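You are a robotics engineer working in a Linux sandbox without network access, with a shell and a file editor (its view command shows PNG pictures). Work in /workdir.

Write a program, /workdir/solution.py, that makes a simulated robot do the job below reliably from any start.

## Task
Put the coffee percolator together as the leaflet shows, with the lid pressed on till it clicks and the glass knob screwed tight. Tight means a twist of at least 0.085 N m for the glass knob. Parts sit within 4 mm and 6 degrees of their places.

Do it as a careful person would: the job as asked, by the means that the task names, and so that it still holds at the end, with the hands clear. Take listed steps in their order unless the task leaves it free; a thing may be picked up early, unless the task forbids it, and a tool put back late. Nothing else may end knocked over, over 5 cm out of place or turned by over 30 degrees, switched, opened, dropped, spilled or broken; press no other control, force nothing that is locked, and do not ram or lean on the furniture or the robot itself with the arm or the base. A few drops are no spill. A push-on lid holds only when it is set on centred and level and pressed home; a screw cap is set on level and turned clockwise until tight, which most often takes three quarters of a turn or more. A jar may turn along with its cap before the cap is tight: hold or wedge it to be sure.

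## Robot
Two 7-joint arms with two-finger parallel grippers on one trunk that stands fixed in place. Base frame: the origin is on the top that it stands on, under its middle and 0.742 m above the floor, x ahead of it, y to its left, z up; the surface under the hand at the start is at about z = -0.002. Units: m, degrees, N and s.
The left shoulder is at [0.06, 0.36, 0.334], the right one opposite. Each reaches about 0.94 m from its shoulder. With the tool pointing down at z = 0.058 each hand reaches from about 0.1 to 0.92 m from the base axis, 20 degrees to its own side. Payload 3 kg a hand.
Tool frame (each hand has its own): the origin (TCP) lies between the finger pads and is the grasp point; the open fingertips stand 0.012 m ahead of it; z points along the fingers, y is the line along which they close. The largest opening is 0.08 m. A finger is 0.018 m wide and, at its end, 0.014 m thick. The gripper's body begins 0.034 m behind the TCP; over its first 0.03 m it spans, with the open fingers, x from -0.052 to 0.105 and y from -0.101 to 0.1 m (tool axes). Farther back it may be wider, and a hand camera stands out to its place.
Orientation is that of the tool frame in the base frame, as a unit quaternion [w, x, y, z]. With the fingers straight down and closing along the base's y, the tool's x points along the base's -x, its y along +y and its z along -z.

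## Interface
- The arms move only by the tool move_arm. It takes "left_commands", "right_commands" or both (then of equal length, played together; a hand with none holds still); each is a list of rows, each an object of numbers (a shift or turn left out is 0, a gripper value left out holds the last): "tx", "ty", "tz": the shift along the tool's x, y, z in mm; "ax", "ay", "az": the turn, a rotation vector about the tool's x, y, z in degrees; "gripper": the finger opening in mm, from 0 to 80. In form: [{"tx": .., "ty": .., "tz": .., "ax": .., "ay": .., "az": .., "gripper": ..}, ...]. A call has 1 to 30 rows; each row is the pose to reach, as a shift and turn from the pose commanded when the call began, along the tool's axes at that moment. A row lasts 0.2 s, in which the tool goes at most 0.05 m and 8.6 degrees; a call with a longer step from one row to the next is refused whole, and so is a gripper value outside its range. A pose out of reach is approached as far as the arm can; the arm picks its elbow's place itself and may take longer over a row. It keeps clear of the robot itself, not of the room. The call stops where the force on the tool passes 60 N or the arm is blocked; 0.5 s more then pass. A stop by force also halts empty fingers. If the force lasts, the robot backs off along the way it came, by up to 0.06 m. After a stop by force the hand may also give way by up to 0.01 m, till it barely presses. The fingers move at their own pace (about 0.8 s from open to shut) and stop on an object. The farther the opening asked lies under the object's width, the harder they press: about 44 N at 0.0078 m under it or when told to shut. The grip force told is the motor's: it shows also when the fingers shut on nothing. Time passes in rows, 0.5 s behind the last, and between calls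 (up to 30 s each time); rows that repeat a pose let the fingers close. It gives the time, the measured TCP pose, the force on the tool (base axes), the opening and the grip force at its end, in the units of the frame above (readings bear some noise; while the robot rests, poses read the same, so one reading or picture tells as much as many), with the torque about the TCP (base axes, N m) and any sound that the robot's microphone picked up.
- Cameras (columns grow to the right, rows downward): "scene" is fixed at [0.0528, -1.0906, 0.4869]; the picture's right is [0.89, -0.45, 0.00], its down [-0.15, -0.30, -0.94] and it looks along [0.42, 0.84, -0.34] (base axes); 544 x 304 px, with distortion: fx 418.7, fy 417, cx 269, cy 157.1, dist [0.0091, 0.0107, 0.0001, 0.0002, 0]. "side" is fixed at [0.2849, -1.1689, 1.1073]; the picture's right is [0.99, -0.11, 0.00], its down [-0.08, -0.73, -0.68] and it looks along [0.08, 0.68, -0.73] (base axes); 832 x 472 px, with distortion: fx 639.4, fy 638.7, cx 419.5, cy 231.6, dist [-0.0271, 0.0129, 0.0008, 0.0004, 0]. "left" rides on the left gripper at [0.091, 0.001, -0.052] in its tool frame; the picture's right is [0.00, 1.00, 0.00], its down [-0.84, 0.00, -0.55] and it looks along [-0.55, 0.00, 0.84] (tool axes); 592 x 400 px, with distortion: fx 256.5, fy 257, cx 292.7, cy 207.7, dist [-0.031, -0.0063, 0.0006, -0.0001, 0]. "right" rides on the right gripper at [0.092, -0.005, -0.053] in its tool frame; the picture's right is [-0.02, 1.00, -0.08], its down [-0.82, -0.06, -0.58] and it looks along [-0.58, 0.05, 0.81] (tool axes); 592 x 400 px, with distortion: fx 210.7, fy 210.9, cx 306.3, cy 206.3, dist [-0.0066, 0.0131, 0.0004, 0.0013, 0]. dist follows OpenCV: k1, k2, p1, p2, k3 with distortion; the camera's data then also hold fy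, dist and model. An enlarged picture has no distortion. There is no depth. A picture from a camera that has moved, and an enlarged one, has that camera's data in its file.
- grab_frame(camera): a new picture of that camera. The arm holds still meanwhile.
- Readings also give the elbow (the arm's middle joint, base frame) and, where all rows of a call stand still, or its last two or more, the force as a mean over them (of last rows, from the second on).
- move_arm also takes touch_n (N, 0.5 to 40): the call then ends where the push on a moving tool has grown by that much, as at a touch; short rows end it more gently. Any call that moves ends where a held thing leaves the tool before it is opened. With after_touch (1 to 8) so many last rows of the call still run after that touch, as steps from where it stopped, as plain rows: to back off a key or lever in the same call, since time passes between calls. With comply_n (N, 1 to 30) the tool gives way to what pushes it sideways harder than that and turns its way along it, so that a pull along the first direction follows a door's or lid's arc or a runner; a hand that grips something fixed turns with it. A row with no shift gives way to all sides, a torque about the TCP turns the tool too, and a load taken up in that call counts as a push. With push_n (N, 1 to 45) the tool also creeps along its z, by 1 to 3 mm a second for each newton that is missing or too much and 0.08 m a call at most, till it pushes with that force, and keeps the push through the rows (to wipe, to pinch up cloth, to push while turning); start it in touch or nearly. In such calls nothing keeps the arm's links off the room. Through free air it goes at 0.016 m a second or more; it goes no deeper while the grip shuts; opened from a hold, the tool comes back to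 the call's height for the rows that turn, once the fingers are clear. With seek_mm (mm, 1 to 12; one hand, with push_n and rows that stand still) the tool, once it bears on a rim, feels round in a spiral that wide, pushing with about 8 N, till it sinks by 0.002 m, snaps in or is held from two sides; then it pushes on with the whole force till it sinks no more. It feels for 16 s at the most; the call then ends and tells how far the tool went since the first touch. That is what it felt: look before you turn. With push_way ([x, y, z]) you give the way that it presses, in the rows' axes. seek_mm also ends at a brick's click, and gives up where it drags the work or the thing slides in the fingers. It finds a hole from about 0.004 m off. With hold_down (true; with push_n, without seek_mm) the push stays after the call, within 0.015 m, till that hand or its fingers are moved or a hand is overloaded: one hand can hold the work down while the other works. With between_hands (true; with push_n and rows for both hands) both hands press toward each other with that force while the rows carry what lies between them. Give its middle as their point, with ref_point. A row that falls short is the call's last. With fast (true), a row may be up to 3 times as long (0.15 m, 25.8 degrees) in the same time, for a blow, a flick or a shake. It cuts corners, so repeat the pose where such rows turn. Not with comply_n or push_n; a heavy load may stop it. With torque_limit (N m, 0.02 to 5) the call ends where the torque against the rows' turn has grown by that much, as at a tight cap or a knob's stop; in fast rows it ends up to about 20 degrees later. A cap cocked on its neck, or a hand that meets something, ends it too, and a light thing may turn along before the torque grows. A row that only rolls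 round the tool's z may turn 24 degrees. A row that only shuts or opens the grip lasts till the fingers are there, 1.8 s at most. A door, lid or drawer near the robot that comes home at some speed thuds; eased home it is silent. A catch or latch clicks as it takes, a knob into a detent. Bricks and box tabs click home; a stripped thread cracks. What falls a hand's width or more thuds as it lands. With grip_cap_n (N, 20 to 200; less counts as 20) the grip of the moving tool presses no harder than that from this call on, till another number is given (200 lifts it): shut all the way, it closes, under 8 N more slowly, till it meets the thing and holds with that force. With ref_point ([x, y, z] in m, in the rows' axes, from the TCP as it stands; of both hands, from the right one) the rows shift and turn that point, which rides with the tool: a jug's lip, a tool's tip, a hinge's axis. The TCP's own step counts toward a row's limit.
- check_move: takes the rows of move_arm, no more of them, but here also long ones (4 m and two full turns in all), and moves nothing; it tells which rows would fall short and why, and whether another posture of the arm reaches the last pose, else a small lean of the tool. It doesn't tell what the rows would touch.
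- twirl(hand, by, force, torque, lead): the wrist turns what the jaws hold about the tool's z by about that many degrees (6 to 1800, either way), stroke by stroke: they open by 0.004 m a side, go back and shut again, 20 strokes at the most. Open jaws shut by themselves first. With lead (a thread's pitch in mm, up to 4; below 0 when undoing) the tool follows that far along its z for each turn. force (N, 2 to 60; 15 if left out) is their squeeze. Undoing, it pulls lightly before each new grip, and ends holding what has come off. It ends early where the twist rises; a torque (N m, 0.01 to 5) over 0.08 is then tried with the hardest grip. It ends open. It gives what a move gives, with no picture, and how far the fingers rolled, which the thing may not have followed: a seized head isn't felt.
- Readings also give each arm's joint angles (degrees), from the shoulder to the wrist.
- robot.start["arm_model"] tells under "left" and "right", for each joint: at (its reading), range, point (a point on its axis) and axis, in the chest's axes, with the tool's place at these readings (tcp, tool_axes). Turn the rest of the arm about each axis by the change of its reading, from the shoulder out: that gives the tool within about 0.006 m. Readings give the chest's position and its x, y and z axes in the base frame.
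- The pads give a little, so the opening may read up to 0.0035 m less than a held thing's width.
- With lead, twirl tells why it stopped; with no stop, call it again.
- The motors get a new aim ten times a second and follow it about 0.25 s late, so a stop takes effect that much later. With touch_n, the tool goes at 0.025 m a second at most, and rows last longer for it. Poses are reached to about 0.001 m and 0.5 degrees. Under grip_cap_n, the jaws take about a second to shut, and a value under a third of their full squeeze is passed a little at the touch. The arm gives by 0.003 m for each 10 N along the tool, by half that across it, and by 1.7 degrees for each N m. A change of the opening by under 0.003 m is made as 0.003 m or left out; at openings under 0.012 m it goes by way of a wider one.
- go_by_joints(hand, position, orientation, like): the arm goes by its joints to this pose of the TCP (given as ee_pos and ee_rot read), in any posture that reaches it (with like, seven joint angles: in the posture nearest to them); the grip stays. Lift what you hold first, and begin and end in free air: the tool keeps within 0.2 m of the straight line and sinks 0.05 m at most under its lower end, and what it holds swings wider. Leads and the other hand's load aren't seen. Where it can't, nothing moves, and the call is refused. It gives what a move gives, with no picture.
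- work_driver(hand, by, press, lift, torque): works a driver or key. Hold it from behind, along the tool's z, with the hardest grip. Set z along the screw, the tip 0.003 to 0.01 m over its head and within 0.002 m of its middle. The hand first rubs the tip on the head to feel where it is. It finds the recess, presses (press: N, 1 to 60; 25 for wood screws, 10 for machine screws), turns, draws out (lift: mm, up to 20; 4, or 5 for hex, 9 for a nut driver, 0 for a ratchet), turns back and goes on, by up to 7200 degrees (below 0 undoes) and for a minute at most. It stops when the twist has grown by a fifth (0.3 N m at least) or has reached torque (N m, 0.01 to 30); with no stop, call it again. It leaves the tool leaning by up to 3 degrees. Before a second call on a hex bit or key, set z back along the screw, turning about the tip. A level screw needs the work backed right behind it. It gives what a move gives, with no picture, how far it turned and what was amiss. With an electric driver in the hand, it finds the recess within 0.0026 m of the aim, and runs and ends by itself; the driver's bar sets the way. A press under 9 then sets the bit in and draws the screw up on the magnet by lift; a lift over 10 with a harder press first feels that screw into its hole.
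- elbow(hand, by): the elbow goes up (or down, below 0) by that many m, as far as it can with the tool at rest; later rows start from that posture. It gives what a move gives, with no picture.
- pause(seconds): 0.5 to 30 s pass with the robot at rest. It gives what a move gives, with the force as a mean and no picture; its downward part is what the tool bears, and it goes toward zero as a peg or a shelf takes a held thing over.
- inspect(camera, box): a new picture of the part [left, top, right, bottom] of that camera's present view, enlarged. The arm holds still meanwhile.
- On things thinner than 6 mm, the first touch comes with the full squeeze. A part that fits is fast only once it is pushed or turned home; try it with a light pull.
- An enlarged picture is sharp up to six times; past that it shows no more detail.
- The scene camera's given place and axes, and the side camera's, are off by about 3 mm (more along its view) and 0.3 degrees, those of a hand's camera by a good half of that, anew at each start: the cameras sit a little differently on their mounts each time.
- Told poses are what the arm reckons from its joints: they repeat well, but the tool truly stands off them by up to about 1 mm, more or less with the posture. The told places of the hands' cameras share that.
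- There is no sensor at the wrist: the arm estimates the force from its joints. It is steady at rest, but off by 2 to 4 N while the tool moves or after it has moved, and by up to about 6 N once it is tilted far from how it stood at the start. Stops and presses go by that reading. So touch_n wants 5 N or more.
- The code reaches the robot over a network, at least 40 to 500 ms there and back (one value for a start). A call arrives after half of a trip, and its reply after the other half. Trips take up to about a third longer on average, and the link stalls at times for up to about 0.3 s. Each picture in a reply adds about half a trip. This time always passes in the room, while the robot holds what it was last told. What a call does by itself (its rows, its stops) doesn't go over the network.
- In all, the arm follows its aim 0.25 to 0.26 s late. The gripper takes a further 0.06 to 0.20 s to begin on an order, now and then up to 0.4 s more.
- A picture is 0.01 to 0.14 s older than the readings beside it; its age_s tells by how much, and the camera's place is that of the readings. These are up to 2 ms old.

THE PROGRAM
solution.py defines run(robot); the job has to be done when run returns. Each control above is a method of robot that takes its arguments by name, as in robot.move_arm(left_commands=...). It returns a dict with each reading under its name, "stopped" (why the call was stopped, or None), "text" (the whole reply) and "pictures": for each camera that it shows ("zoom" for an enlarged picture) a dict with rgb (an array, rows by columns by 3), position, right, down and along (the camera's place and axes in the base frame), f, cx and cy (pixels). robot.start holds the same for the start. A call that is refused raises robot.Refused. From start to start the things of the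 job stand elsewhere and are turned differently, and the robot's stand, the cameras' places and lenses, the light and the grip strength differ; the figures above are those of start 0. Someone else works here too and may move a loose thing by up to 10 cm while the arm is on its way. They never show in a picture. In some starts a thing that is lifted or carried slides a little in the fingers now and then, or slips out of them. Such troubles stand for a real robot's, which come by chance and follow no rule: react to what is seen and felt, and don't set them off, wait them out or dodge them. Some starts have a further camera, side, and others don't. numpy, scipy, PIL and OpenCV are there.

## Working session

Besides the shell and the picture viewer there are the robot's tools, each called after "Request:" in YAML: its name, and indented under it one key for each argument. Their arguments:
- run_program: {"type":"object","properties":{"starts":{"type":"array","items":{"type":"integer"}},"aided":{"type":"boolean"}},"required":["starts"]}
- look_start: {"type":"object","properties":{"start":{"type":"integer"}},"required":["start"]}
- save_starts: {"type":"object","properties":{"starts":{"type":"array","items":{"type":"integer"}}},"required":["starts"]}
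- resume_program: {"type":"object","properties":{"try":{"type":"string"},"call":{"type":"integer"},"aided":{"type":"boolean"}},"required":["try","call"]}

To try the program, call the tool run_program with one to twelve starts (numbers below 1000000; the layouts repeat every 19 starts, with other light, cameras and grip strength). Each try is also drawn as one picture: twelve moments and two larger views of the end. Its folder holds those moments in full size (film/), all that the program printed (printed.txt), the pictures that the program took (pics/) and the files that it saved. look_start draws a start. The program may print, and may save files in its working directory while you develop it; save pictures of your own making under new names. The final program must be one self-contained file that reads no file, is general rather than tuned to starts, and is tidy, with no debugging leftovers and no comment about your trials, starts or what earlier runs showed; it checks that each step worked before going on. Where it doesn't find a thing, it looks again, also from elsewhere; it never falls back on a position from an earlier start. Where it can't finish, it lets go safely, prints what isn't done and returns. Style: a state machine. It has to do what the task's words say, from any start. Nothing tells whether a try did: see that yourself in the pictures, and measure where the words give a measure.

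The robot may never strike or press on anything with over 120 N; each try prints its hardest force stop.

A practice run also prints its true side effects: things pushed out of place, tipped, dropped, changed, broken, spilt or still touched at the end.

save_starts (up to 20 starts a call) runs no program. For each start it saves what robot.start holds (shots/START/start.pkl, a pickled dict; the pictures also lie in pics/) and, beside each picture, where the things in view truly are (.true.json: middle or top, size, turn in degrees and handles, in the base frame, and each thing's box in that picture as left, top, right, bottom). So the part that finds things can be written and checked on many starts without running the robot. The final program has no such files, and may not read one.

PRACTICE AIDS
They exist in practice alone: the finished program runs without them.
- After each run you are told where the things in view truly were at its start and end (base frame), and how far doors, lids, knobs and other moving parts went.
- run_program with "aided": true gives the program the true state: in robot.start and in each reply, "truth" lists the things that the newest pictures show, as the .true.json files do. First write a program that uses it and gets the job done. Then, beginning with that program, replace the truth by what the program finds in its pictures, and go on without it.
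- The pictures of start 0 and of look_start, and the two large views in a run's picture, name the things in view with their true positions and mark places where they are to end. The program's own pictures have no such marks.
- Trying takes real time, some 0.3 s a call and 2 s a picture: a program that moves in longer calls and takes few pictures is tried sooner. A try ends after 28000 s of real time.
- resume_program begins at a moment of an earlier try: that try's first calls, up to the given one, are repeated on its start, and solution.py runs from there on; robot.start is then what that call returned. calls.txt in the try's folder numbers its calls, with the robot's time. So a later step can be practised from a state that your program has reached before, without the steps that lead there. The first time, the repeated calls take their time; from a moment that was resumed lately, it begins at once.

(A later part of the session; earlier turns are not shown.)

View /workdir/pics/b.png

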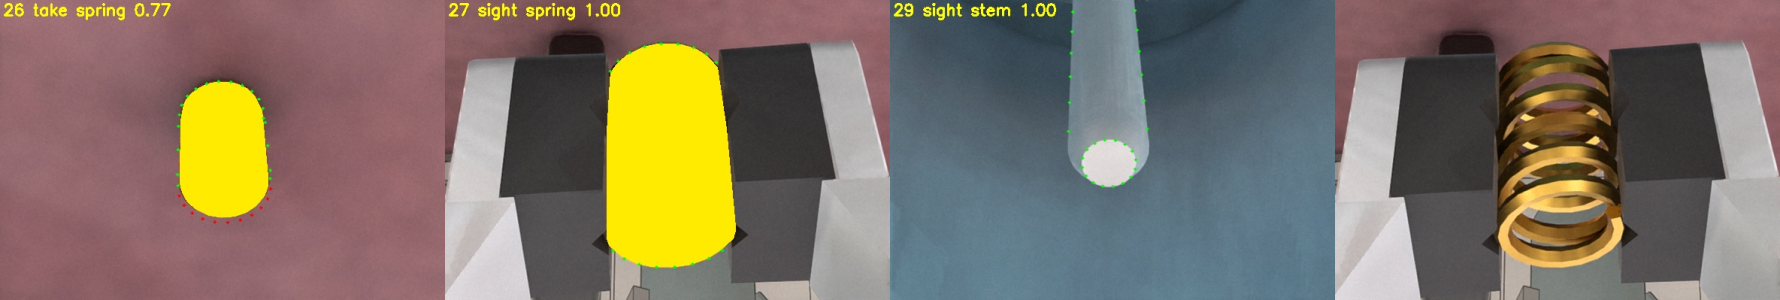

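View /workdir/pics/a.png

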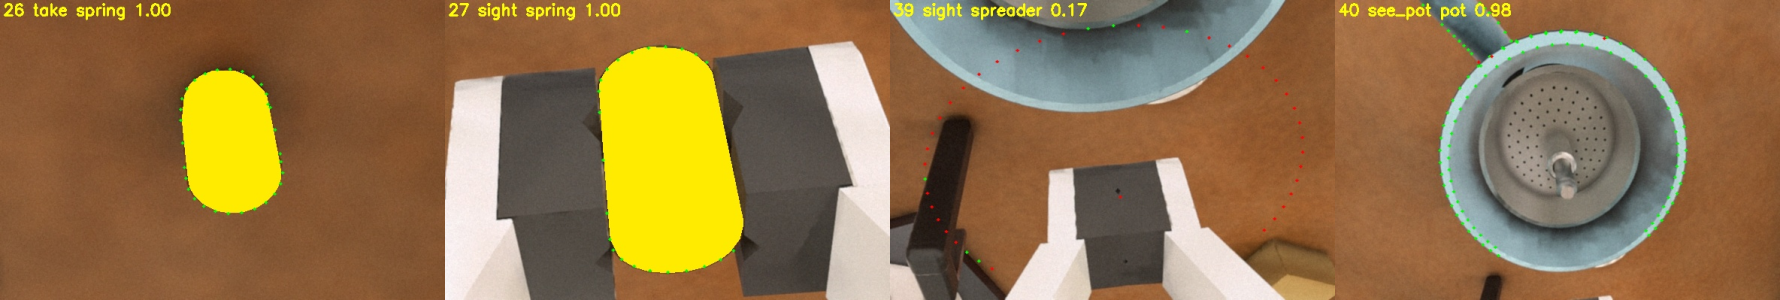

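```bash
cd /workdir && ls && wc -l src/*.py && cat build.sh rs.sh lg.sh && cat src/00_head.py src/10_kin.py
```

```text
__pycache__
build.sh
dev
lg.sh
pics
rs.sh
runs
shots
solution.py
src
st0.txt
start0
summ.py
    8 src/00_head.py
  187 src/10_kin.py
  225 src/20_shapes.py
  229 src/30_view.py
   99 src/35_room.py
  306 src/40_motion.py
  118 src/60_plan.py
  257 src/70_job.py
 1429 total
#!/bin/bash
# build.sh [dev main]: concatenates the sources
cd /workdir
if [ -n "$1" ]; then cat src/*.py dev/dbg.py "$@" > solution.py; else cat src/*.py > solution.py; fi
python3 -m py_compile solution.py && wc -l solution.py
#!/bin/bash
# rs.sh RUN STATE_PART [nth] [extra main]: builds a program that resumes there
d=$(ls -d /workdir/runs/$(printf %03d ${1%_*})_$( [[ $1 == *_* ]] && echo start${1#*_} || echo '*') | head -1)
f=$(ls $d/s*_$2.pk | sed -n "${3:-1}p"); echo $f
cd /workdir; echo "RESUME='$(base64 -w0 $f)'" > /tmp/resume.py; ./build.sh dev/m_job.py /tmp/resume.py $4
#!/bin/bash
# lg.sh RUN FROM-PATTERN [N]
d=$(ls -d /workdir/runs/$(printf %03d ${1%_*})_$( [[ $1 == *_* ]] && echo start${1#*_} || echo '*') | head -1)
grep -v ' paus ' $d/log.txt | sed -n "/$2/,\$p" | head -${3:-40} | sed "s/ q \[[^]]*\]//; s/, /,/g; s/the force on the tool changed by as much as was asked; the commanded pose now lies on the row's line,as far along as the tool got/TOUCH/; s/  */ /g" | cut -c1-${W:-400}
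"""Puts the coffee percolator together."""
from collections import Counter, namedtuple
from functools import cached_property

import cv2
import numpy as np
from scipy.spatial.transform import Rotation

# ---------------------------------------------------------------- geometry

DOWN = np.diag([-1.0, 1.0, -1.0])      # fingers down, closing along the base's y
UP = np.array([0.0, 0.0, 1.0])


def turn(axis, degrees):
    return Rotation.from_euler(axis, degrees, degrees=True).as_matrix()


def unit(v):
    v = np.asarray(v, float)
    return v / np.maximum(np.linalg.norm(v, axis=-1, keepdims=True), 1e-12)


def norm(v):
    return float(np.linalg.norm(v))


def wrap(degrees):
    return (degrees + 180.0) % 360.0 - 180.0


def bearing(v):
    return float(np.degrees(np.arctan2(v[1], v[0])))


def angle_between(a, b):
    return float(np.degrees(np.arccos(np.clip(unit(a) @ unit(b), -1, 1))))


def swing(a, b):
    """The shortest rotation that takes direction a to direction b."""
    axis = np.cross(unit(a), unit(b))
    if norm(axis) < 1e-9:
        axis = np.cross(a, [0.3, 0.9, 0.1])
    return Rotation.from_rotvec(unit(axis) * angle_between(a, b), degrees=True).as_matrix()


def pose(R=None, p=(0, 0, 0)):
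    T = np.eye(4)
    T[:3, 3] = p
    if R is not None:
        T[:3, :3] = R
    return T


def inverse(T):
    return pose(T[:3, :3].T, -T[:3, :3].T @ T[:3, 3])


def apply(T, points):
    return np.asarray(points, float) @ T[:3, :3].T + T[:3, 3]


def shifted(T, by):
    return pose(T[:3, :3], T[:3, 3] + by)


def tool_axes(heading, pitch=0.0):
    """Tool orientation; with a positive pitch the fingers point toward the heading."""
    return turn('z', heading) @ turn('y', -pitch) @ DOWN


def grid(*axes):
    return np.stack(np.meshgrid(*axes, indexing='ij'), -1).reshape(-1, len(axes)).astype(float)


# ---------------------------------------------------------------- arm kinematics
# The left arm is the mirror image of the right one, so one chain serves both.

SHOULDER = np.array([0.06, -0.36, 0.334])
UPPER_ARM, FOREARM, ELBOW_OFFSET, WRIST_OFFSET, TOOL_LENGTH = 0.316, 0.384, 0.0825, 0.088, 0.207
CHAIN = [(0, 0, 0), (0, 0, -90), (0, UPPER_ARM, 90), (ELBOW_OFFSET, 0, 90),
         (-ELBOW_OFFSET, FOREARM, -90), (0, 0, 90), (WRIST_OFFSET, 0, 90)]
JOINT_SIGN = np.array([1, 1, 1, -1, 1, -1, 1])
JOINT_ZERO = np.array([0, 0, 0, 0, 0, 180, 180])
MIRROR = np.diag([1.0, -1.0, 1.0, 1.0])

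# Balls (frame, x, y, z, radius) that cover the links; frame 7 is the tool.
LINK_BALLS = np.array(
    [(1, 0, 0, 0.07, 0.06), (1, 0, 0, -0.07, 0.06),
     (1, 0, -0.12, 0, 0.06), (1, 0, -0.17, 0, 0.06), (2, 0, 0, -0.09, 0.06),
     (3, 0, 0, 0.055, 0.058), (3, 0, 0, -0.055, 0.058), (3, 0, 0, 0, 0.058),
     (3, -0.08, 0.06, 0, 0.058), (3, -0.08, 0.11, 0, 0.06), (4, 0, 0, -0.22, 0.06),
     (4, 0, 0.04, -0.17, 0.05), (4, 0, 0.075, -0.12, 0.035), (4, 0, 0.085, -0.07, 0.035),
     (4, 0, 0.07, 0, 0.06), (5, 0, 0, 0, 0.052), (5, 0.045, 0, 0, 0.05),
     (5, 0.085, -0.01, 0, 0.05), (5, 0.085, 0.04, 0, 0.052), (6, 0, 0, 0.07, 0.047)]
    + [(7, 0, y, -0.118, 0.026) for y in (-0.07, -0.04, 0.04, 0.07)]
    + [(7, 0, y, -0.088, 0.028) for y in np.linspace(-0.078, 0.078, 6)]
    + [(7, 0, y, -0.053, 0.021) for y in np.linspace(-0.085, 0.085, 9)]
    + [(7, 0.088, 0, -0.056, 0.024), (7, 0.055, 0, -0.08, 0.018), (7, -0.036, 0, -0.058, 0.023)])
UPPER_BALLS, WRIST_BALLS = slice(0, 5), slice(13, None)


def balls_along(a, b, radius, count):
    return np.column_stack([np.linspace(a, b, count), np.full(count, radius)])


PEDESTAL_BALLS = np.vstack([balls_along((0.06, -0.36, 0.05), (0.06, -0.36, 0.33), 0.062, 9),
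                            balls_along((0.05, -0.36, 0.02), (-0.03, -0.36, 0.02), 0.085, 3)])
TRUNK_BALLS = np.vstack([balls_along((0, 0, 0.02), (0, 0, 0.05), 0.066, 2),
                         balls_along((0.06, 0, 0.105), (-0.08, 0, 0.105), 0.045, 5),
                         balls_along((-0.01, 0, 0.13), (-0.16, 0, 0.83), 0.035, 20),
                         balls_along((-0.18, 0, 0.9), (-0.12, 0, 0.92), 0.1, 2)])


def link_step(i, theta):
    """Transforms of link i for an array of joint angles in radians."""
    a, d, alpha = CHAIN[i]
    ca, sa = np.cos(np.radians(alpha)), np.sin(np.radians(alpha))
    c, s = np.cos(theta), np.sin(theta)
    T = np.zeros((len(theta), 4, 4))
    T[:, 0, 0], T[:, 0, 1], T[:, 0, 3] = c, -s, a
    T[:, 1, 0], T[:, 1, 1], T[:, 1, 2], T[:, 1, 3] = s * ca, c * ca, -sa, -d * sa
    T[:, 2, 0], T[:, 2, 1], T[:, 2, 2], T[:, 2, 3] = s * sa, c * sa, ca, d * ca
    T[:, 3, 3] = 1
    return T


class Chain:
    """Forward and inverse kinematics of one arm, for many postures at once."""

    def __init__(self, side, ranges):
        self.flip = MIRROR if side == 'left' else np.eye(4)
        self.low, self.high = np.array(ranges, float).T
        self.shoulder = apply(self.flip, SHOULDER)
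        self.pedestal = PEDESTAL_BALLS @ self.flip

    def frames(self, joints):
        theta = np.radians(np.atleast_2d(joints) * JOINT_SIGN + JOINT_ZERO)
        T, frames = pose(p=SHOULDER), []
        for i in range(7):
            T = T @ link_step(i, theta[:, i])
            frames.append(T)
        frames.append(T @ pose(p=(0, 0, TOOL_LENGTH)))
        return self.flip @ np.stack(frames, 1) @ self.flip

    def tool(self, joints):
        return self.frames(joints)[0, 7]

    def balls(self, frames):
        """Centres of the link balls; the links themselves are not mirrored."""
        local = LINK_BALLS[:, 1:4].copy()
        index = LINK_BALLS[:, 0].astype(int)
        local[np.isin(index, (1, 3, 5)), 1] *= self.flip[1, 1]
        F = frames[:, index]
        return np.einsum('nbij,bj->nbi', F[..., :3, :3], local) + F[..., :3, 3]

    def margin(self, joints):
        """How many degrees the nearest joint is from its end."""
        return np.minimum(joints - self.low, self.high - joints).min(-1)

    def postures(self, T, last=None):
        """All postures that reach a tool pose, for given angles of the last joint."""
        if last is None:
            last = np.arange(self.low[6] + 2, self.high[6], 4.0)
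        goal = pose(p=-SHOULDER) @ self.flip @ T @ self.flip @ pose(p=(0, 0, -TOOL_LENGTH))
        t7 = np.radians(np.tile(last, 4) + JOINT_ZERO[6])
        wrist_branch = np.repeat([1, 1, -1, -1], len(last))
        shoulder_branch = np.repeat([1, -1, 1, -1], len(last))
        F6 = goal @ np.linalg.inv(link_step(6, t7))
        s6 = -np.einsum('nji,nj->ni', F6[:, :3, :3], F6[:, :3, 3])
        upper, fore = np.hypot(UPPER_ARM, ELBOW_OFFSET), np.hypot(FOREARM, ELBOW_OFFSET)
        bend = np.arctan2(ELBOW_OFFSET, UPPER_ARM) + np.arctan2(ELBOW_OFFSET, FOREARM)
        with np.errstate(invalid='ignore'):
            t4 = -bend - np.arccos(((s6 ** 2).sum(1) - upper ** 2 - fore ** 2) / (2 * upper * fore))
            across = ELBOW_OFFSET * (1 - np.cos(t4)) - UPPER_ARM * np.sin(t4)
            along = ELBOW_OFFSET * np.sin(t4) - UPPER_ARM * np.cos(t4) - FOREARM
            t6 = np.arctan2(s6[:, 0], s6[:, 1]) + wrist_branch * np.arccos(along / np.hypot(s6[:, 0], s6[:, 1]))
        t5 = np.arctan2(s6[:, 2] * across, (s6[:, 0] * np.cos(t6) - s6[:, 1] * np.sin(t6)) * across)
        lower = (link_step(3, t4) @ link_step(4, t5) @ link_step(5, t6))[:, :3, :3]
        R = F6[:, :3, :3] @ lower.transpose(0, 2, 1)
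        t2 = shoulder_branch * np.arccos(np.clip(R[:, 2, 2], -1, 1))
        t1 = np.arctan2(shoulder_branch * R[:, 1, 2], shoulder_branch * R[:, 0, 2])
        t3 = np.arctan2(shoulder_branch * R[:, 2, 1], -shoulder_branch * R[:, 2, 0])
        joints = (np.degrees(np.stack([t1, t2, t3, t4, t5, t6, t7], 1)) - JOINT_ZERO) * JOINT_SIGN
        joints = joints[np.isfinite(joints).all(1)]
        middle = (self.low + self.high) / 2
        joints = middle + wrap(joints - middle)
        return joints[self.margin(joints) > 0]

    def nearest(self, T, joints):
        """The posture at a tool pose that is most like the one given, or that one if there is none."""
        return min(self.postures(T), key=lambda found: norm(found - joints), default=joints)
```

```bash
cd /workdir && cat src/20_shapes.py src/30_view.py
```

```text
# ---------------------------------------------------------------- shapes
# Measures are given in mm. The parts share one size factor, which is measured on the pot.

MM = 0.001


def circle(radius, z, count=None):
    """Points and tangents of a round edge about the z axis."""
    a = np.linspace(0, 2 * np.pi, count or int(16 + radius), endpoint=False)
    return np.column_stack([radius * MM * np.cos(a), radius * MM * np.sin(a), np.full(len(a), z * MM),
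                            -np.sin(a), np.cos(a), 0 * a])


def line(a, b, count=6):
    """Points and tangents of a straight edge."""
    share = (np.arange(count)[:, None] + 0.5) / count
    step = np.subtract(b, a)
    return np.hstack([(a + share * step) * MM, np.tile(unit(step), (count, 1))])


def slab(start, step, low, high):
    """The stretch of each ray start + t * step that lies between two bounds."""
    step = np.where(np.abs(step) < 1e-9, 1e-9, step)
    a, b = (low - start) / step, (high - start) / step
    return np.minimum(a, b), np.maximum(a, b)


def outside(beyond):
    """The distance from a solid, given how far a point lies beyond each of its square faces."""
    return np.linalg.norm(np.maximum(beyond, 0), axis=1) + np.minimum(beyond.max(1), 0)


class Cone:
    """A cut cone or cylinder with a bore, upright between two heights or between two points."""

    def __init__(self, a, b, r0, r1=None, bore=0.0, outlined=True):
        a, b = (np.array(end if np.ndim(end) else (0, 0, end), float) for end in (a, b))
        self.T = pose(swing(UP, b - a), a * MM)
        self.length, self.r0, self.r1 = norm(b - a) * MM, r0 * MM, (r0 if r1 is None else r1) * MM
        self.slope = (self.r1 - self.r0) / self.length
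        self.bore, self.outlined = bore * MM, outlined
        self.corners = apply(self.T, np.vstack([circle(r0, 0, 16), circle(self.r1 / MM, self.length / MM, 16)])[:, :3])

    def hides(self, points, eye, skin=0.3 * MM):
        start = apply(inverse(self.T), points)
        step = apply(inverse(self.T), eye) - start
        enter, leave = slab(start[:, 2], step[:, 2], skin, self.length - skin)
        enter, leave = np.maximum(enter, 0), np.minimum(leave, 1)
        r, dr = self.r0 - skin * np.hypot(1, self.slope) + self.slope * start[:, 2], self.slope * step[:, 2]
        a = (step[:, :2] ** 2).sum(1) - dr ** 2 + 1e-15
        b = (start[:, :2] * step[:, :2]).sum(1) - r * dr
        c = (start[:, :2] ** 2).sum(1) - r ** 2
        root = np.sqrt(np.maximum(b * b - a * c, 0))
        t = np.clip([enter, leave, (-b - root) / a, (-b + root) / a], enter, leave)
        radius = np.hypot(start[:, 0] + t * step[:, 0], start[:, 1] + t * step[:, 1])
        return (enter < leave) & ((radius < r + t * dr + 1e-6) & (radius > self.bore + skin * (self.bore > 0))).any(0)

    def distance(self, points):
        x, y, z = apply(inverse(self.T), points).T
        radius = np.hypot(x, y)
        wall = (radius - self.r0 - self.slope * z) / np.hypot(1, self.slope)
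        beyond = np.array([np.maximum(radius - max(self.r0, self.r1), self.bore - radius),
                           np.maximum(-z, z - self.length)])
        return np.maximum(wall, outside(beyond.T))

    def outline(self, eye):
        x, y, z = apply(inverse(self.T), eye)
        cosine = (self.r0 + self.slope * z) / max(np.hypot(x, y), 1e-9)
        if not self.outlined or abs(cosine) > 0.9:
            return []
        edges = []
        for a in np.arctan2(y, x) + np.arccos(cosine) * np.array([-1, 1]):
            out = np.array([np.cos(a), np.sin(a), 0])
            ends = apply(self.T, [out * self.r0, out * self.r1 + UP * self.length]) / MM
            edges.append(line(*ends, int(np.clip(self.length / (5 * MM), 3, 20))))
        return edges


class Box:
    """A box, with its edges rounded by a radius."""

    def __init__(self, low, high, rounding=0.0, outlined=True):
        self.low, self.high = np.minimum(low, high) * MM, np.maximum(low, high) * MM
        self.rounding, self.outlined = rounding * MM, outlined
        self.corners = grid(*zip(self.low, self.high))

    def hides(self, points, eye):
        skin = 0.3 * MM + 0.3 * self.rounding
        enter, leave = slab(points, eye - points, self.low + skin, self.high - skin)
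        return np.maximum(enter.max(1), 0) < np.minimum(leave.min(1), 1)

    def distance(self, points):
        return outside(np.maximum(self.low - points, points - self.high))

    def outline(self, eye):
        if not self.outlined:
            return []
        middle, half = (self.low + self.high) / 2, (self.high - self.low) / 2 - self.rounding
        edges = []
        for out in grid(*[(-1, 0, 1)] * 3):
            if np.abs(out).sum() != 2:
                continue
            along, at = 1 - np.abs(out), middle + out * half
            if self.rounding:
                normal = unit(np.cross(along, eye - at))
                normal *= np.sign(normal @ out)
                if (normal * out).min() < 0:
                    continue
                at = at + normal * self.rounding
            count = int(np.clip(half @ along / (2 * MM), 3, 16))
            edges.append(line((at - along * half) / MM, (at + along * half) / MM, count))
        return edges


class Shape:
    """Solids, further edges, the colour that tells the thing and the least share of it in a view.

    The first solid is the one that shows best. Ridges are soft edges that show only in the outline.
    """

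    def __init__(self, solids, edges=(), colour=None, share=0.6, ridges=()):
        self.solids, self.edges, self.ridges = solids, list(edges), ridges
        self.colour, self.share = colour, share
        self.corners = np.vstack([solid.corners for solid in solids])
        self.middle = solids[0].corners.mean(0)
        self.radius = np.ptp(solids[0].corners[:, 1]) / 2

    def hides(self, points, eye):
        return np.any([solid.hides(points, eye) for solid in self.solids], axis=0)


class Body:
    """A shape at a pose and a size."""

    def __init__(self, shape, T, size=1.0):
        self.shape, self.T, self.size = shape, T, size

    def at(self, T):
        return Body(self.shape, T, self.size)

    def moved(self, by):
        return self.at(shifted(self.T, by))

    def turned(self, degrees):
        return self.at(pose(turn('z', degrees), self.middle()) @ shifted(self.T, -self.middle()))

    def place(self, points):
        return apply(self.T, np.asarray(points) * self.size)

    def local(self, points):
        return apply(inverse(self.T), points) / self.size

    def corners(self):
        return self.place(self.shape.corners)

    def middle(self):
        return self.place(self.shape.middle)

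    def hides(self, points, eye):
        return self.shape.hides(self.local(points), self.local(eye))

    def distance(self, points):
        points = self.local(points)
        return self.size * np.min([solid.distance(points) for solid in self.shape.solids], axis=0)

    def edges(self, eye):
        eye = self.local(eye)
        outline = [edge for solid in self.shape.solids for edge in solid.outline(eye)]
        outline += [ridge[~self.shape.hides(ridge[:, :3], 2 * ridge[:, :3] - eye)] for ridge in self.shape.ridges]
        return np.vstack(self.shape.edges + outline)


SOCKET_X, SOCKET_TOP = 57.1, 114.5
TANG_X, TANG_END, HANDLE_ARM, HANDLE_TOP = -39.0, 57.0, 87.0, 101.0

SHAPES = {
    'pot': Shape([Cone(0, 140, 50, bore=47), Cone(0, 4, 50, outlined=False),
                  Box((50, -11.9, 87.3), (63.9, 11.9, SOCKET_TOP)),
                  Cone((-49, 0, 59.8), (-69, 0, 78.8), 10.7, 10), Cone((-68.5, 0, 80), (-75.2, 0, 111), 9.7, 7.4),
                  Cone((-76, 0, 114.9), (-94, 0, 132), 7.2, 5.9)],
                 [circle(46.9, 140), circle(50.1, 140), circle(50.3, 136), circle(50, 0, 24)]
                 + [line((x, -8, SOCKET_TOP), (x, 8, SOCKET_TOP)) for x in (53.4, 60.9)]
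                 + [line((54, y, SOCKET_TOP), (60, y, SOCKET_TOP), 3) for y in (-8.7, 8.7)], 'any'),
    'stem': Shape([Cone(0, 3, 28, outlined=False), Cone(3, 12, 28, 4.5), Cone(12, 143, 4),
                   Cone(143, 146, 4, 2.6, outlined=False), Cone(62, 63.6, 7.5, outlined=False)],
                  [circle(28.1, 3.2), circle(7.5, 63.7, 16), circle(2.6, 146, 16)], 'pale', 0.45),
    'spring': Shape([Cone(0, 18, 6.8)], [], 'brass', 0.35, [circle(6.7, 0.2), circle(6.7, 17.8)]),
    'basket': Shape([Cone(2, 44, 42, bore=39.4), Cone(0, 3, 40, outlined=False),
                     Cone(3, 51.2, 7, bore=4.6, outlined=False)],
                    [circle(42, 44), circle(39.4, 44), circle(42, 2, 30), circle(4.6, 51.2, 16)], 'pale', 0.45),
    'spreader': Shape([Cone(0, 2.6, 42, bore=7.8, outlined=False), Cone(2.6, 15, 12, bore=7.8, outlined=False)],
                      [circle(42.1, 2.6), circle(7.8, 15.1), circle(12, 15.1, 12)], 'pale'),
    'lid': Shape([Cone(0, 7, 46.2, bore=42, outlined=False), Cone(7, 9, 52, bore=42, outlined=False),
                  Cone(9, 19, 52, 18, bore=13.5, outlined=False), Cone(19, 32, 18, bore=13.5, outlined=False)],
                 [circle(52.15, 9), circle(18, 33), circle(13.5, 32), circle(18, 19, 20), circle(44.5, 0, 30)],
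                 'any'),
    'knob': Shape([Cone(8, 22, 18.1, 17), Cone(0, 8, 13), Cone(22, 30, 17, 12.5), Cone(30, 34, 12.5, 3)],
                  [circle(18.1, 8), circle(12.5, 0.3, 16)], 'pale',
                  ridges=[circle(17, 22), circle(12.5, 30), circle(3, 34, 8)]),
    'handle': Shape([Box((-10.6, -9.8, 0), (10.6, 9.8, HANDLE_TOP), 3.5),
                     Box((TANG_X - 3, -8.8, HANDLE_ARM), (-7, 8.8, HANDLE_TOP), 3.5),
                     Box((TANG_X - 3, -8, TANG_END), (TANG_X + 3, 8, HANDLE_ARM))], [], 'black', 0.5),
    'block': Shape([Box((-35, -30, 0), (35, 30, 34))], [], 'wood'),
    'leaflet': Shape([Box((0, -240, 0), (180, 240, 330))]),
}
LEAFLET_LEAN = 29.0
MOUNTS = Body(Shape([Cone(0, 150, 62)] + [Cone((55, y, 0), (55, y, 400), 72) for y in (-360, 360)]
                    + [Box((-100, y - 95, -10), (160, y + 95, 12)) for y in (-360, 360)]), pose())


def gripper_shape(opening):
    """The fingers and the palm, in the tool frame."""
    solids, edges = [Box((-22, -102, -60), (22, 102, -33), outlined=False)], []
    for way in (-1, 1):
        def at(x, y, z):
            return np.array([x, way * (opening / MM / 2 + y), z])
        solids += [Box(at(-9.5, -0.3, -7), at(9.5, 15.5, 12.7), outlined=False),
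                   Box(at(-10.5, 8, -16), at(10.5, 22, -6), outlined=False),
                   Box(at(-11.5, 11, -35), at(11.5, 27, -15), outlined=False)]
        edges += [line(at(8.8, 9.4, -4.5), at(8.8, 9.4, 8), 12), line(at(8.8, 14.3, -3), at(8.8, 14.3, 8)),
                  line(at(8.8, 2, -5.1), at(8.8, 8, -5.1)), line(at(-8.8, 0.5, -5.1), at(-8.8, 6, -5.2)),
                  line(at(7.2, 1.5, 11.2), at(7.2, 12.5, 11.45), 10)]
    return Shape(solids, edges)


# ---------------------------------------------------------------- pictures

EDGE_DIRECTIONS = 12


def camera_pose(picture):
    axes = np.column_stack([picture['right'], picture['down'], picture['along']])
    return pose(Rotation.from_matrix(axes).as_matrix(), picture['position'])


def ramp(value, zero, one):
    return np.clip((value - zero) / (one - zero), 0, 1)


class View:
    """A picture from a hand's camera, with its geometry."""

    def __init__(self, picture, hand, tool):
        self.rgb = picture['rgb']
        self.height, self.width = self.rgb.shape[:2]
        self.f, self.centre = picture['f'], np.array([picture['cx'], picture['cy']])
        self.tool = tool
        self.gripper = Body(gripper_shape(hand.opening), tool)
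        self.T = tool @ hand.mount
        self.eye = self.T[:3, 3]
        self.smaller = {}

    def project(self, points):
        local = (np.asarray(points, float) - self.eye) @ self.T[:3, :3]
        return self.f * local[..., :2] / np.maximum(local[..., 2:], 1e-3) + self.centre

    def pixel_size(self, points):
        return np.maximum((np.asarray(points) - self.eye) @ self.T[:3, 2], 1e-3) / self.f

    def onto_plane(self, pixels, point, normal=UP):
        """Where the rays of these pixels meet a plane."""
        rays = (np.asarray(pixels) - self.centre) / self.f @ self.T[:3, :2].T + self.T[:3, 2]
        return self.eye + rays * ((point - self.eye) @ normal / (rays @ normal))[..., None]

    def frames(self, pixels, border=3):
        return ((pixels > border) & (pixels < (self.width - border - 1, self.height - border - 1))).all(-1)

    def shows(self, points, others=()):
        points = np.atleast_2d(points)
        shown = self.frames(self.project(points))
        for body in (self.gripper, *others):
            shown &= ~body.hides(points, self.eye)
        return shown

    @cached_property
    def smooth(self):
        return cv2.GaussianBlur(self.rgb.astype(np.float32), (0, 0), 0.9)

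    @cached_property
    def colours(self):
        """Maps of how well each pixel fits each colour, judged against the table's reddish top."""
        r, g, b = np.moveaxis(np.log(self.smooth + 6), -1, 0)
        green, blue = g - r, b - g
        reddish = (green < -0.14) & (blue > -0.75)
        if reddish.mean() < 0.03:
            reddish = green < np.percentile(green, 10) + 0.01
        r0, g0, green0, blue0 = (np.median(channel[reddish]) for channel in (r, g, green, blue))
        green0 = min(green0, -0.16)
        unred = ramp(green, 0.75 * green0, 0.45 * green0)
        teal = ramp(green, 0.1, 0.2)
        yellow = (green - green0) - (blue - blue0)
        brass = ramp(yellow, 0.25, 0.55) * ramp(blue, -0.35, -0.6) * ramp(green, -0.7, -0.5)
        brass = np.maximum(brass, ramp(g, 5.1, 5.3) * ramp(blue, -0.2, -0.3) * ramp(green, -0.2, -0.12))
        black = np.maximum(ramp(r - r0, -0.6, -0.95), unred * ramp(r - r0, -0.05, -0.35)) * (1 - teal) * (1 - brass)
        pale = unred * (1 - teal) * (1 - brass) * ramp(g - g0, 0.0, 0.25)
        wood = ramp(g - g0, 0.12, 0.3) * ramp(blue, -0.14, -0.24)
        table = (1 - unred) * (1 - wood * ramp(green - green0, 0.05, 0.12)) * (1 - black)
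        table *= ramp(np.hypot(green - green0, blue - blue0), 0.3, 0.15)
        return dict(any=unred, brass=brass, wood=wood, black=black, pale=pale, table=table)

    def patches(self, colour, radius):
        """The middles of patches of a colour that are about so many pixels in radius, plainest first."""
        factor = int(np.clip(radius / 3, 1, 8))
        small, sigma = self.reduced(colour, factor), 0.6 * radius / factor
        plain = cv2.GaussianBlur(small, (0, 0), sigma) - 0.9 * cv2.GaussianBlur(small, (0, 0), 2 * sigma)
        peaks = (plain > 0.13) & (plain == cv2.dilate(plain, np.ones((2 * int(1.5 * sigma) + 3,) * 2)))
        return (np.argwhere(peaks)[np.argsort(-plain[peaks]), ::-1] + 0.5) * factor - 0.5

    def fill_coil(self, near):
        """Paints the spring's coils over with one colour, so that only its outline is left."""
        gap = int(np.clip(3 * MM / self.pixel_size(near), 3, 31)) | 1
        brass = cv2.morphologyEx((self.colours['brass'] > 0.3).astype(np.uint8), cv2.MORPH_OPEN, np.ones((3, 3)))
        count, labels, stats, middles = cv2.connectedComponentsWithStats(
            cv2.morphologyEx(brass, cv2.MORPH_CLOSE, np.ones((gap, gap))))
        areas = stats[:, cv2.CC_STAT_AREA] * (self.pixel_size(near) / MM) ** 2
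        coils = [label for label in range(1, count) if 60 < areas[label] < 600]
        if coils:
            coil = min(coils, key=lambda label: norm(middles[label] - self.project(near)))
            rgb = self.rgb.copy()
            cv2.fillConvexPoly(rgb, cv2.convexHull(np.argwhere(labels == coil)[:, ::-1]), (255, 235, 0))
            self.rgb, self.smaller = rgb, {}
            del self.smooth, self.colours

    def reduced(self, name, factor):
        """A colour map, or the maps of edges by direction, at a coarser grain."""
        if (name, factor) not in self.smaller:
            source = self.smooth if name == 'edges' else self.colours[name].astype(np.float32)
            source = source[:self.height // factor * factor, :self.width // factor * factor]
            small = cv2.resize(source, None, fx=1 / factor, fy=1 / factor, interpolation=cv2.INTER_AREA)
            self.smaller[name, factor] = edge_maps(small) if name == 'edges' else small
        return self.smaller[name, factor]

    def edges_of(self, body, others=()):
        """The body's edges that show: points in its own frame, their pixels and their normals."""
        edges = body.edges(self.eye)
        points = body.place(edges[:, :3])
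        pixels = self.project(points)
        tangents = self.project(body.place(edges[:, :3] + 0.1 * MM * edges[:, 3:])) - pixels
        shown = np.linalg.norm(tangents, axis=1) * self.pixel_size(points) > 0.015 * MM
        shown &= self.frames(pixels) if body.shape is self.gripper.shape else self.shows(points, (body, *others))
        return edges[shown, :3], pixels[shown], unit(tangents[shown, ::-1] * (1, -1))

    def nearest_edges(self, pixels, normals, reach):
        """For each point, how far along its normal the picture has an edge, and how plain that is."""
        steps = np.arange(-np.ceil(reach) - 1, np.ceil(reach) + 1.1, 0.5)
        lines = pixels[:, None] + steps[:, None] * normals[:, None]
        sideways = (normals[:, ::-1] * (1.5, -1.5))[:, None]
        profile = sum(cv2.remap(self.smooth, (lines + k * sideways).astype(np.float32), None, cv2.INTER_CUBIC,
                                borderMode=cv2.BORDER_REPLICATE) for k in (-1, 0, 1)) / 3
        slope = np.linalg.norm(profile[:, 2:] - profile[:, :-2], axis=-1)
        before, here, after = slope[:, :-2], slope[:, 1:-1], slope[:, 2:]
        plain = ramp(here, 3, 10) * here / (here + 12)
        merit = plain * (here >= before) * (here > after) * np.exp(-(steps[2:-2] / reach) ** 2)
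        best = np.arange(len(pixels)), merit.argmax(1)
        between = (after[best] - before[best]) / np.maximum(4 * here[best] - 2 * before[best] - 2 * after[best], 1e-6)
        return steps[2:-2][best[1]] + 0.5 * np.clip(between, -1, 1), plain[best] * (merit[best] > 0)

    def cover(self, body, factor, ring=3):
        """Samples of the coarse pixels that the body covers, and of those around it."""
        hulls = [(self.project(body.place(solid.corners)) + 0.5) / factor - 0.5 for solid in body.shape.solids]
        hulls = [np.clip(hull, -300, 900) for hull in hulls]
        low = np.floor(np.vstack(hulls).min(0)) - ring - 3
        mask = np.zeros((np.vstack(hulls).max(0) - low + ring + 4).astype(int)[::-1], np.uint8)
        for hull in hulls:
            cv2.fillConvexPoly(mask, cv2.convexHull(np.round(hull - low).astype(np.int32)), 1)
        away = cv2.distanceTransform(1 - mask, cv2.DIST_L2, 3)
        samples = [np.argwhere(region)[:, ::-1] + low for region in (mask > 0, (away > 1.5) & (away < ring + 1.5))]
        return [pixels[np.linspace(0, len(pixels) - 1, 70).astype(int)] for pixels in samples]


def edge_maps(image):
    """For each direction, how near each pixel is to an edge that runs across that direction."""
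    gx, gy = (cv2.Sobel(image, cv2.CV_32F, *order) / 8 for order in ((1, 0), (0, 1)))
    xx, xy, yy = (gx * gx).sum(-1), (gx * gy).sum(-1), (gy * gy).sum(-1)
    power = np.sqrt(xx + yy) + 1e-3
    plain = ramp(power, 3, 12) * (power / cv2.dilate(power, np.ones((3, 3)))) ** 2
    maps = []
    for a in np.arange(EDGE_DIRECTIONS) * np.pi / EDGE_DIRECTIONS:
        c, s = float(np.cos(a)), float(np.sin(a))
        sharp = plain * ((xx * c * c + 2 * xy * c * s + yy * s * s) / power ** 2) ** 4
        maps.append(0.35 * sharp + 0.65 * cv2.GaussianBlur(cv2.dilate(sharp, np.ones((3, 3))), (0, 0), 0.7))
    return np.stack(maps)


def shifted_mean(maps, layers, pixels, reach):
    """The mean of a map over some pixels, for every shift of them up to the reach."""
    total = np.zeros((2 * reach + 1, 2 * reach + 1))
    height, width = maps.shape[1:]
    for layer, (x, y) in zip(layers, np.round(pixels).astype(int) - reach):
        x0, y0, x1, y1 = max(x, 0), max(y, 0), min(x + 2 * reach + 1, width), min(y + 2 * reach + 1, height)
        if x0 < x1 and y0 < y1:
            total[y0 - y:y1 - y, x0 - x:x1 - x] += maps[layer, y0:y1, x0:x1]
    return total / max(len(pixels), 1)


def match(view, body, reach, grain=1.0 * MM, others=(), normal=UP, by_colour=True):
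    """Slides the body in a plane to where edges and colour agree best: (score up to 1, body)."""
    middle = body.middle()
    factor = int(np.clip(round(grain / view.pixel_size(middle)), 1, 8))
    _, pixels, normals = view.edges_of(body, others)
    if len(pixels) < 12:
        return 0.0, body
    span = int(np.ceil(reach / (factor * view.pixel_size(middle))))
    layers = np.round(np.arctan2(normals[:, 1], normals[:, 0]) / np.pi * EDGE_DIRECTIONS).astype(int) % EDGE_DIRECTIONS
    score = shifted_mean(view.reduced('edges', factor), layers, (pixels + 0.5) / factor - 0.5, span)
    if by_colour and body.shape.colour:
        colour = view.reduced(body.shape.colour, factor)[None]
        inside, around = (shifted_mean(colour, [0] * len(at), at, span) for at in view.cover(body, factor))
        score = score * (0.25 + 0.75 * np.clip(np.minimum(inside / body.shape.share, 1) - 0.7 * around, 0, 1))
    row, column = np.unravel_index(score.argmax(), score.shape)
    moved = view.onto_plane(view.project(middle) + factor * (np.array([column, row]) - span), middle, normal)
    return float(score.max()), body.moved(moved - middle)


def fit(views, body, play, expected=None, others=(), about=None, reach=1.5):
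    """Fits the body's edges to the pictures: (share of its edges that agree, body).

    play tells how far it may be from the expected pose: three shifts (mm) and three turns (degrees)
    along the axes of the pose `about`, and a change of size (percent). Edges are sought up to reach (mm).
    """
    expected = expected or body
    about = pose(p=expected.T[:3, 3]) if about is None else about
    play = np.array(play, float) * [MM, MM, MM, 1, 1, 1, 0.01]
    free = np.flatnonzero(play)

    def varied(x):
        change = pose(Rotation.from_rotvec(x[3:6], degrees=True).as_matrix(), x[:3])
        return Body(body.shape, about @ change @ inverse(about) @ expected.T, expected.size * (1 + x[6]))

    change = inverse(about) @ body.T @ inverse(expected.T) @ about
    x = np.r_[change[:3, 3], Rotation.from_matrix(change[:3, :3]).as_rotvec(degrees=True), body.size / expected.size - 1]
    agreeing = 0.0
    for reach in np.geomspace(reach, 0.5, 7 + int(reach)):
        body = varied(x)
        nudged = [varied(x + 0.01 * play * (np.arange(7) == i)) for i in free]
        stiffness, pull, agree = np.eye(len(free)), -x[free] / play[free], []
        for view in views:
            points, pixels, normals = view.edges_of(body, others)
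            if len(points) < 8:
                continue
            grain = view.pixel_size(body.place(points))
            span = max(reach * MM / np.median(grain), 2.0)
            offset, plain = view.nearest_edges(pixels, normals, span)
            slopes = np.column_stack([((view.project(b.place(points)) - pixels) * normals).sum(1) for b in nudged]) / 0.01
            weight = plain / (1 + (offset / (0.65 * span)) ** 2) ** 2
            weight = weight * min(1, 30 / len(points)) / (0.3 ** 2 + (0.12 * MM / grain) ** 2)
            stiffness += slopes.T @ (slopes * weight[:, None])
            pull += slopes.T @ (offset * weight)
            agree += list((plain > 0.15) & (np.abs(offset) < np.maximum(0.45 * MM / grain, 1.3)))
        x[free] += np.linalg.solve(stiffness, pull) * play[free]
        agreeing = float(np.mean(agree)) if agree else 0.0
    return agreeing, varied(x)
```

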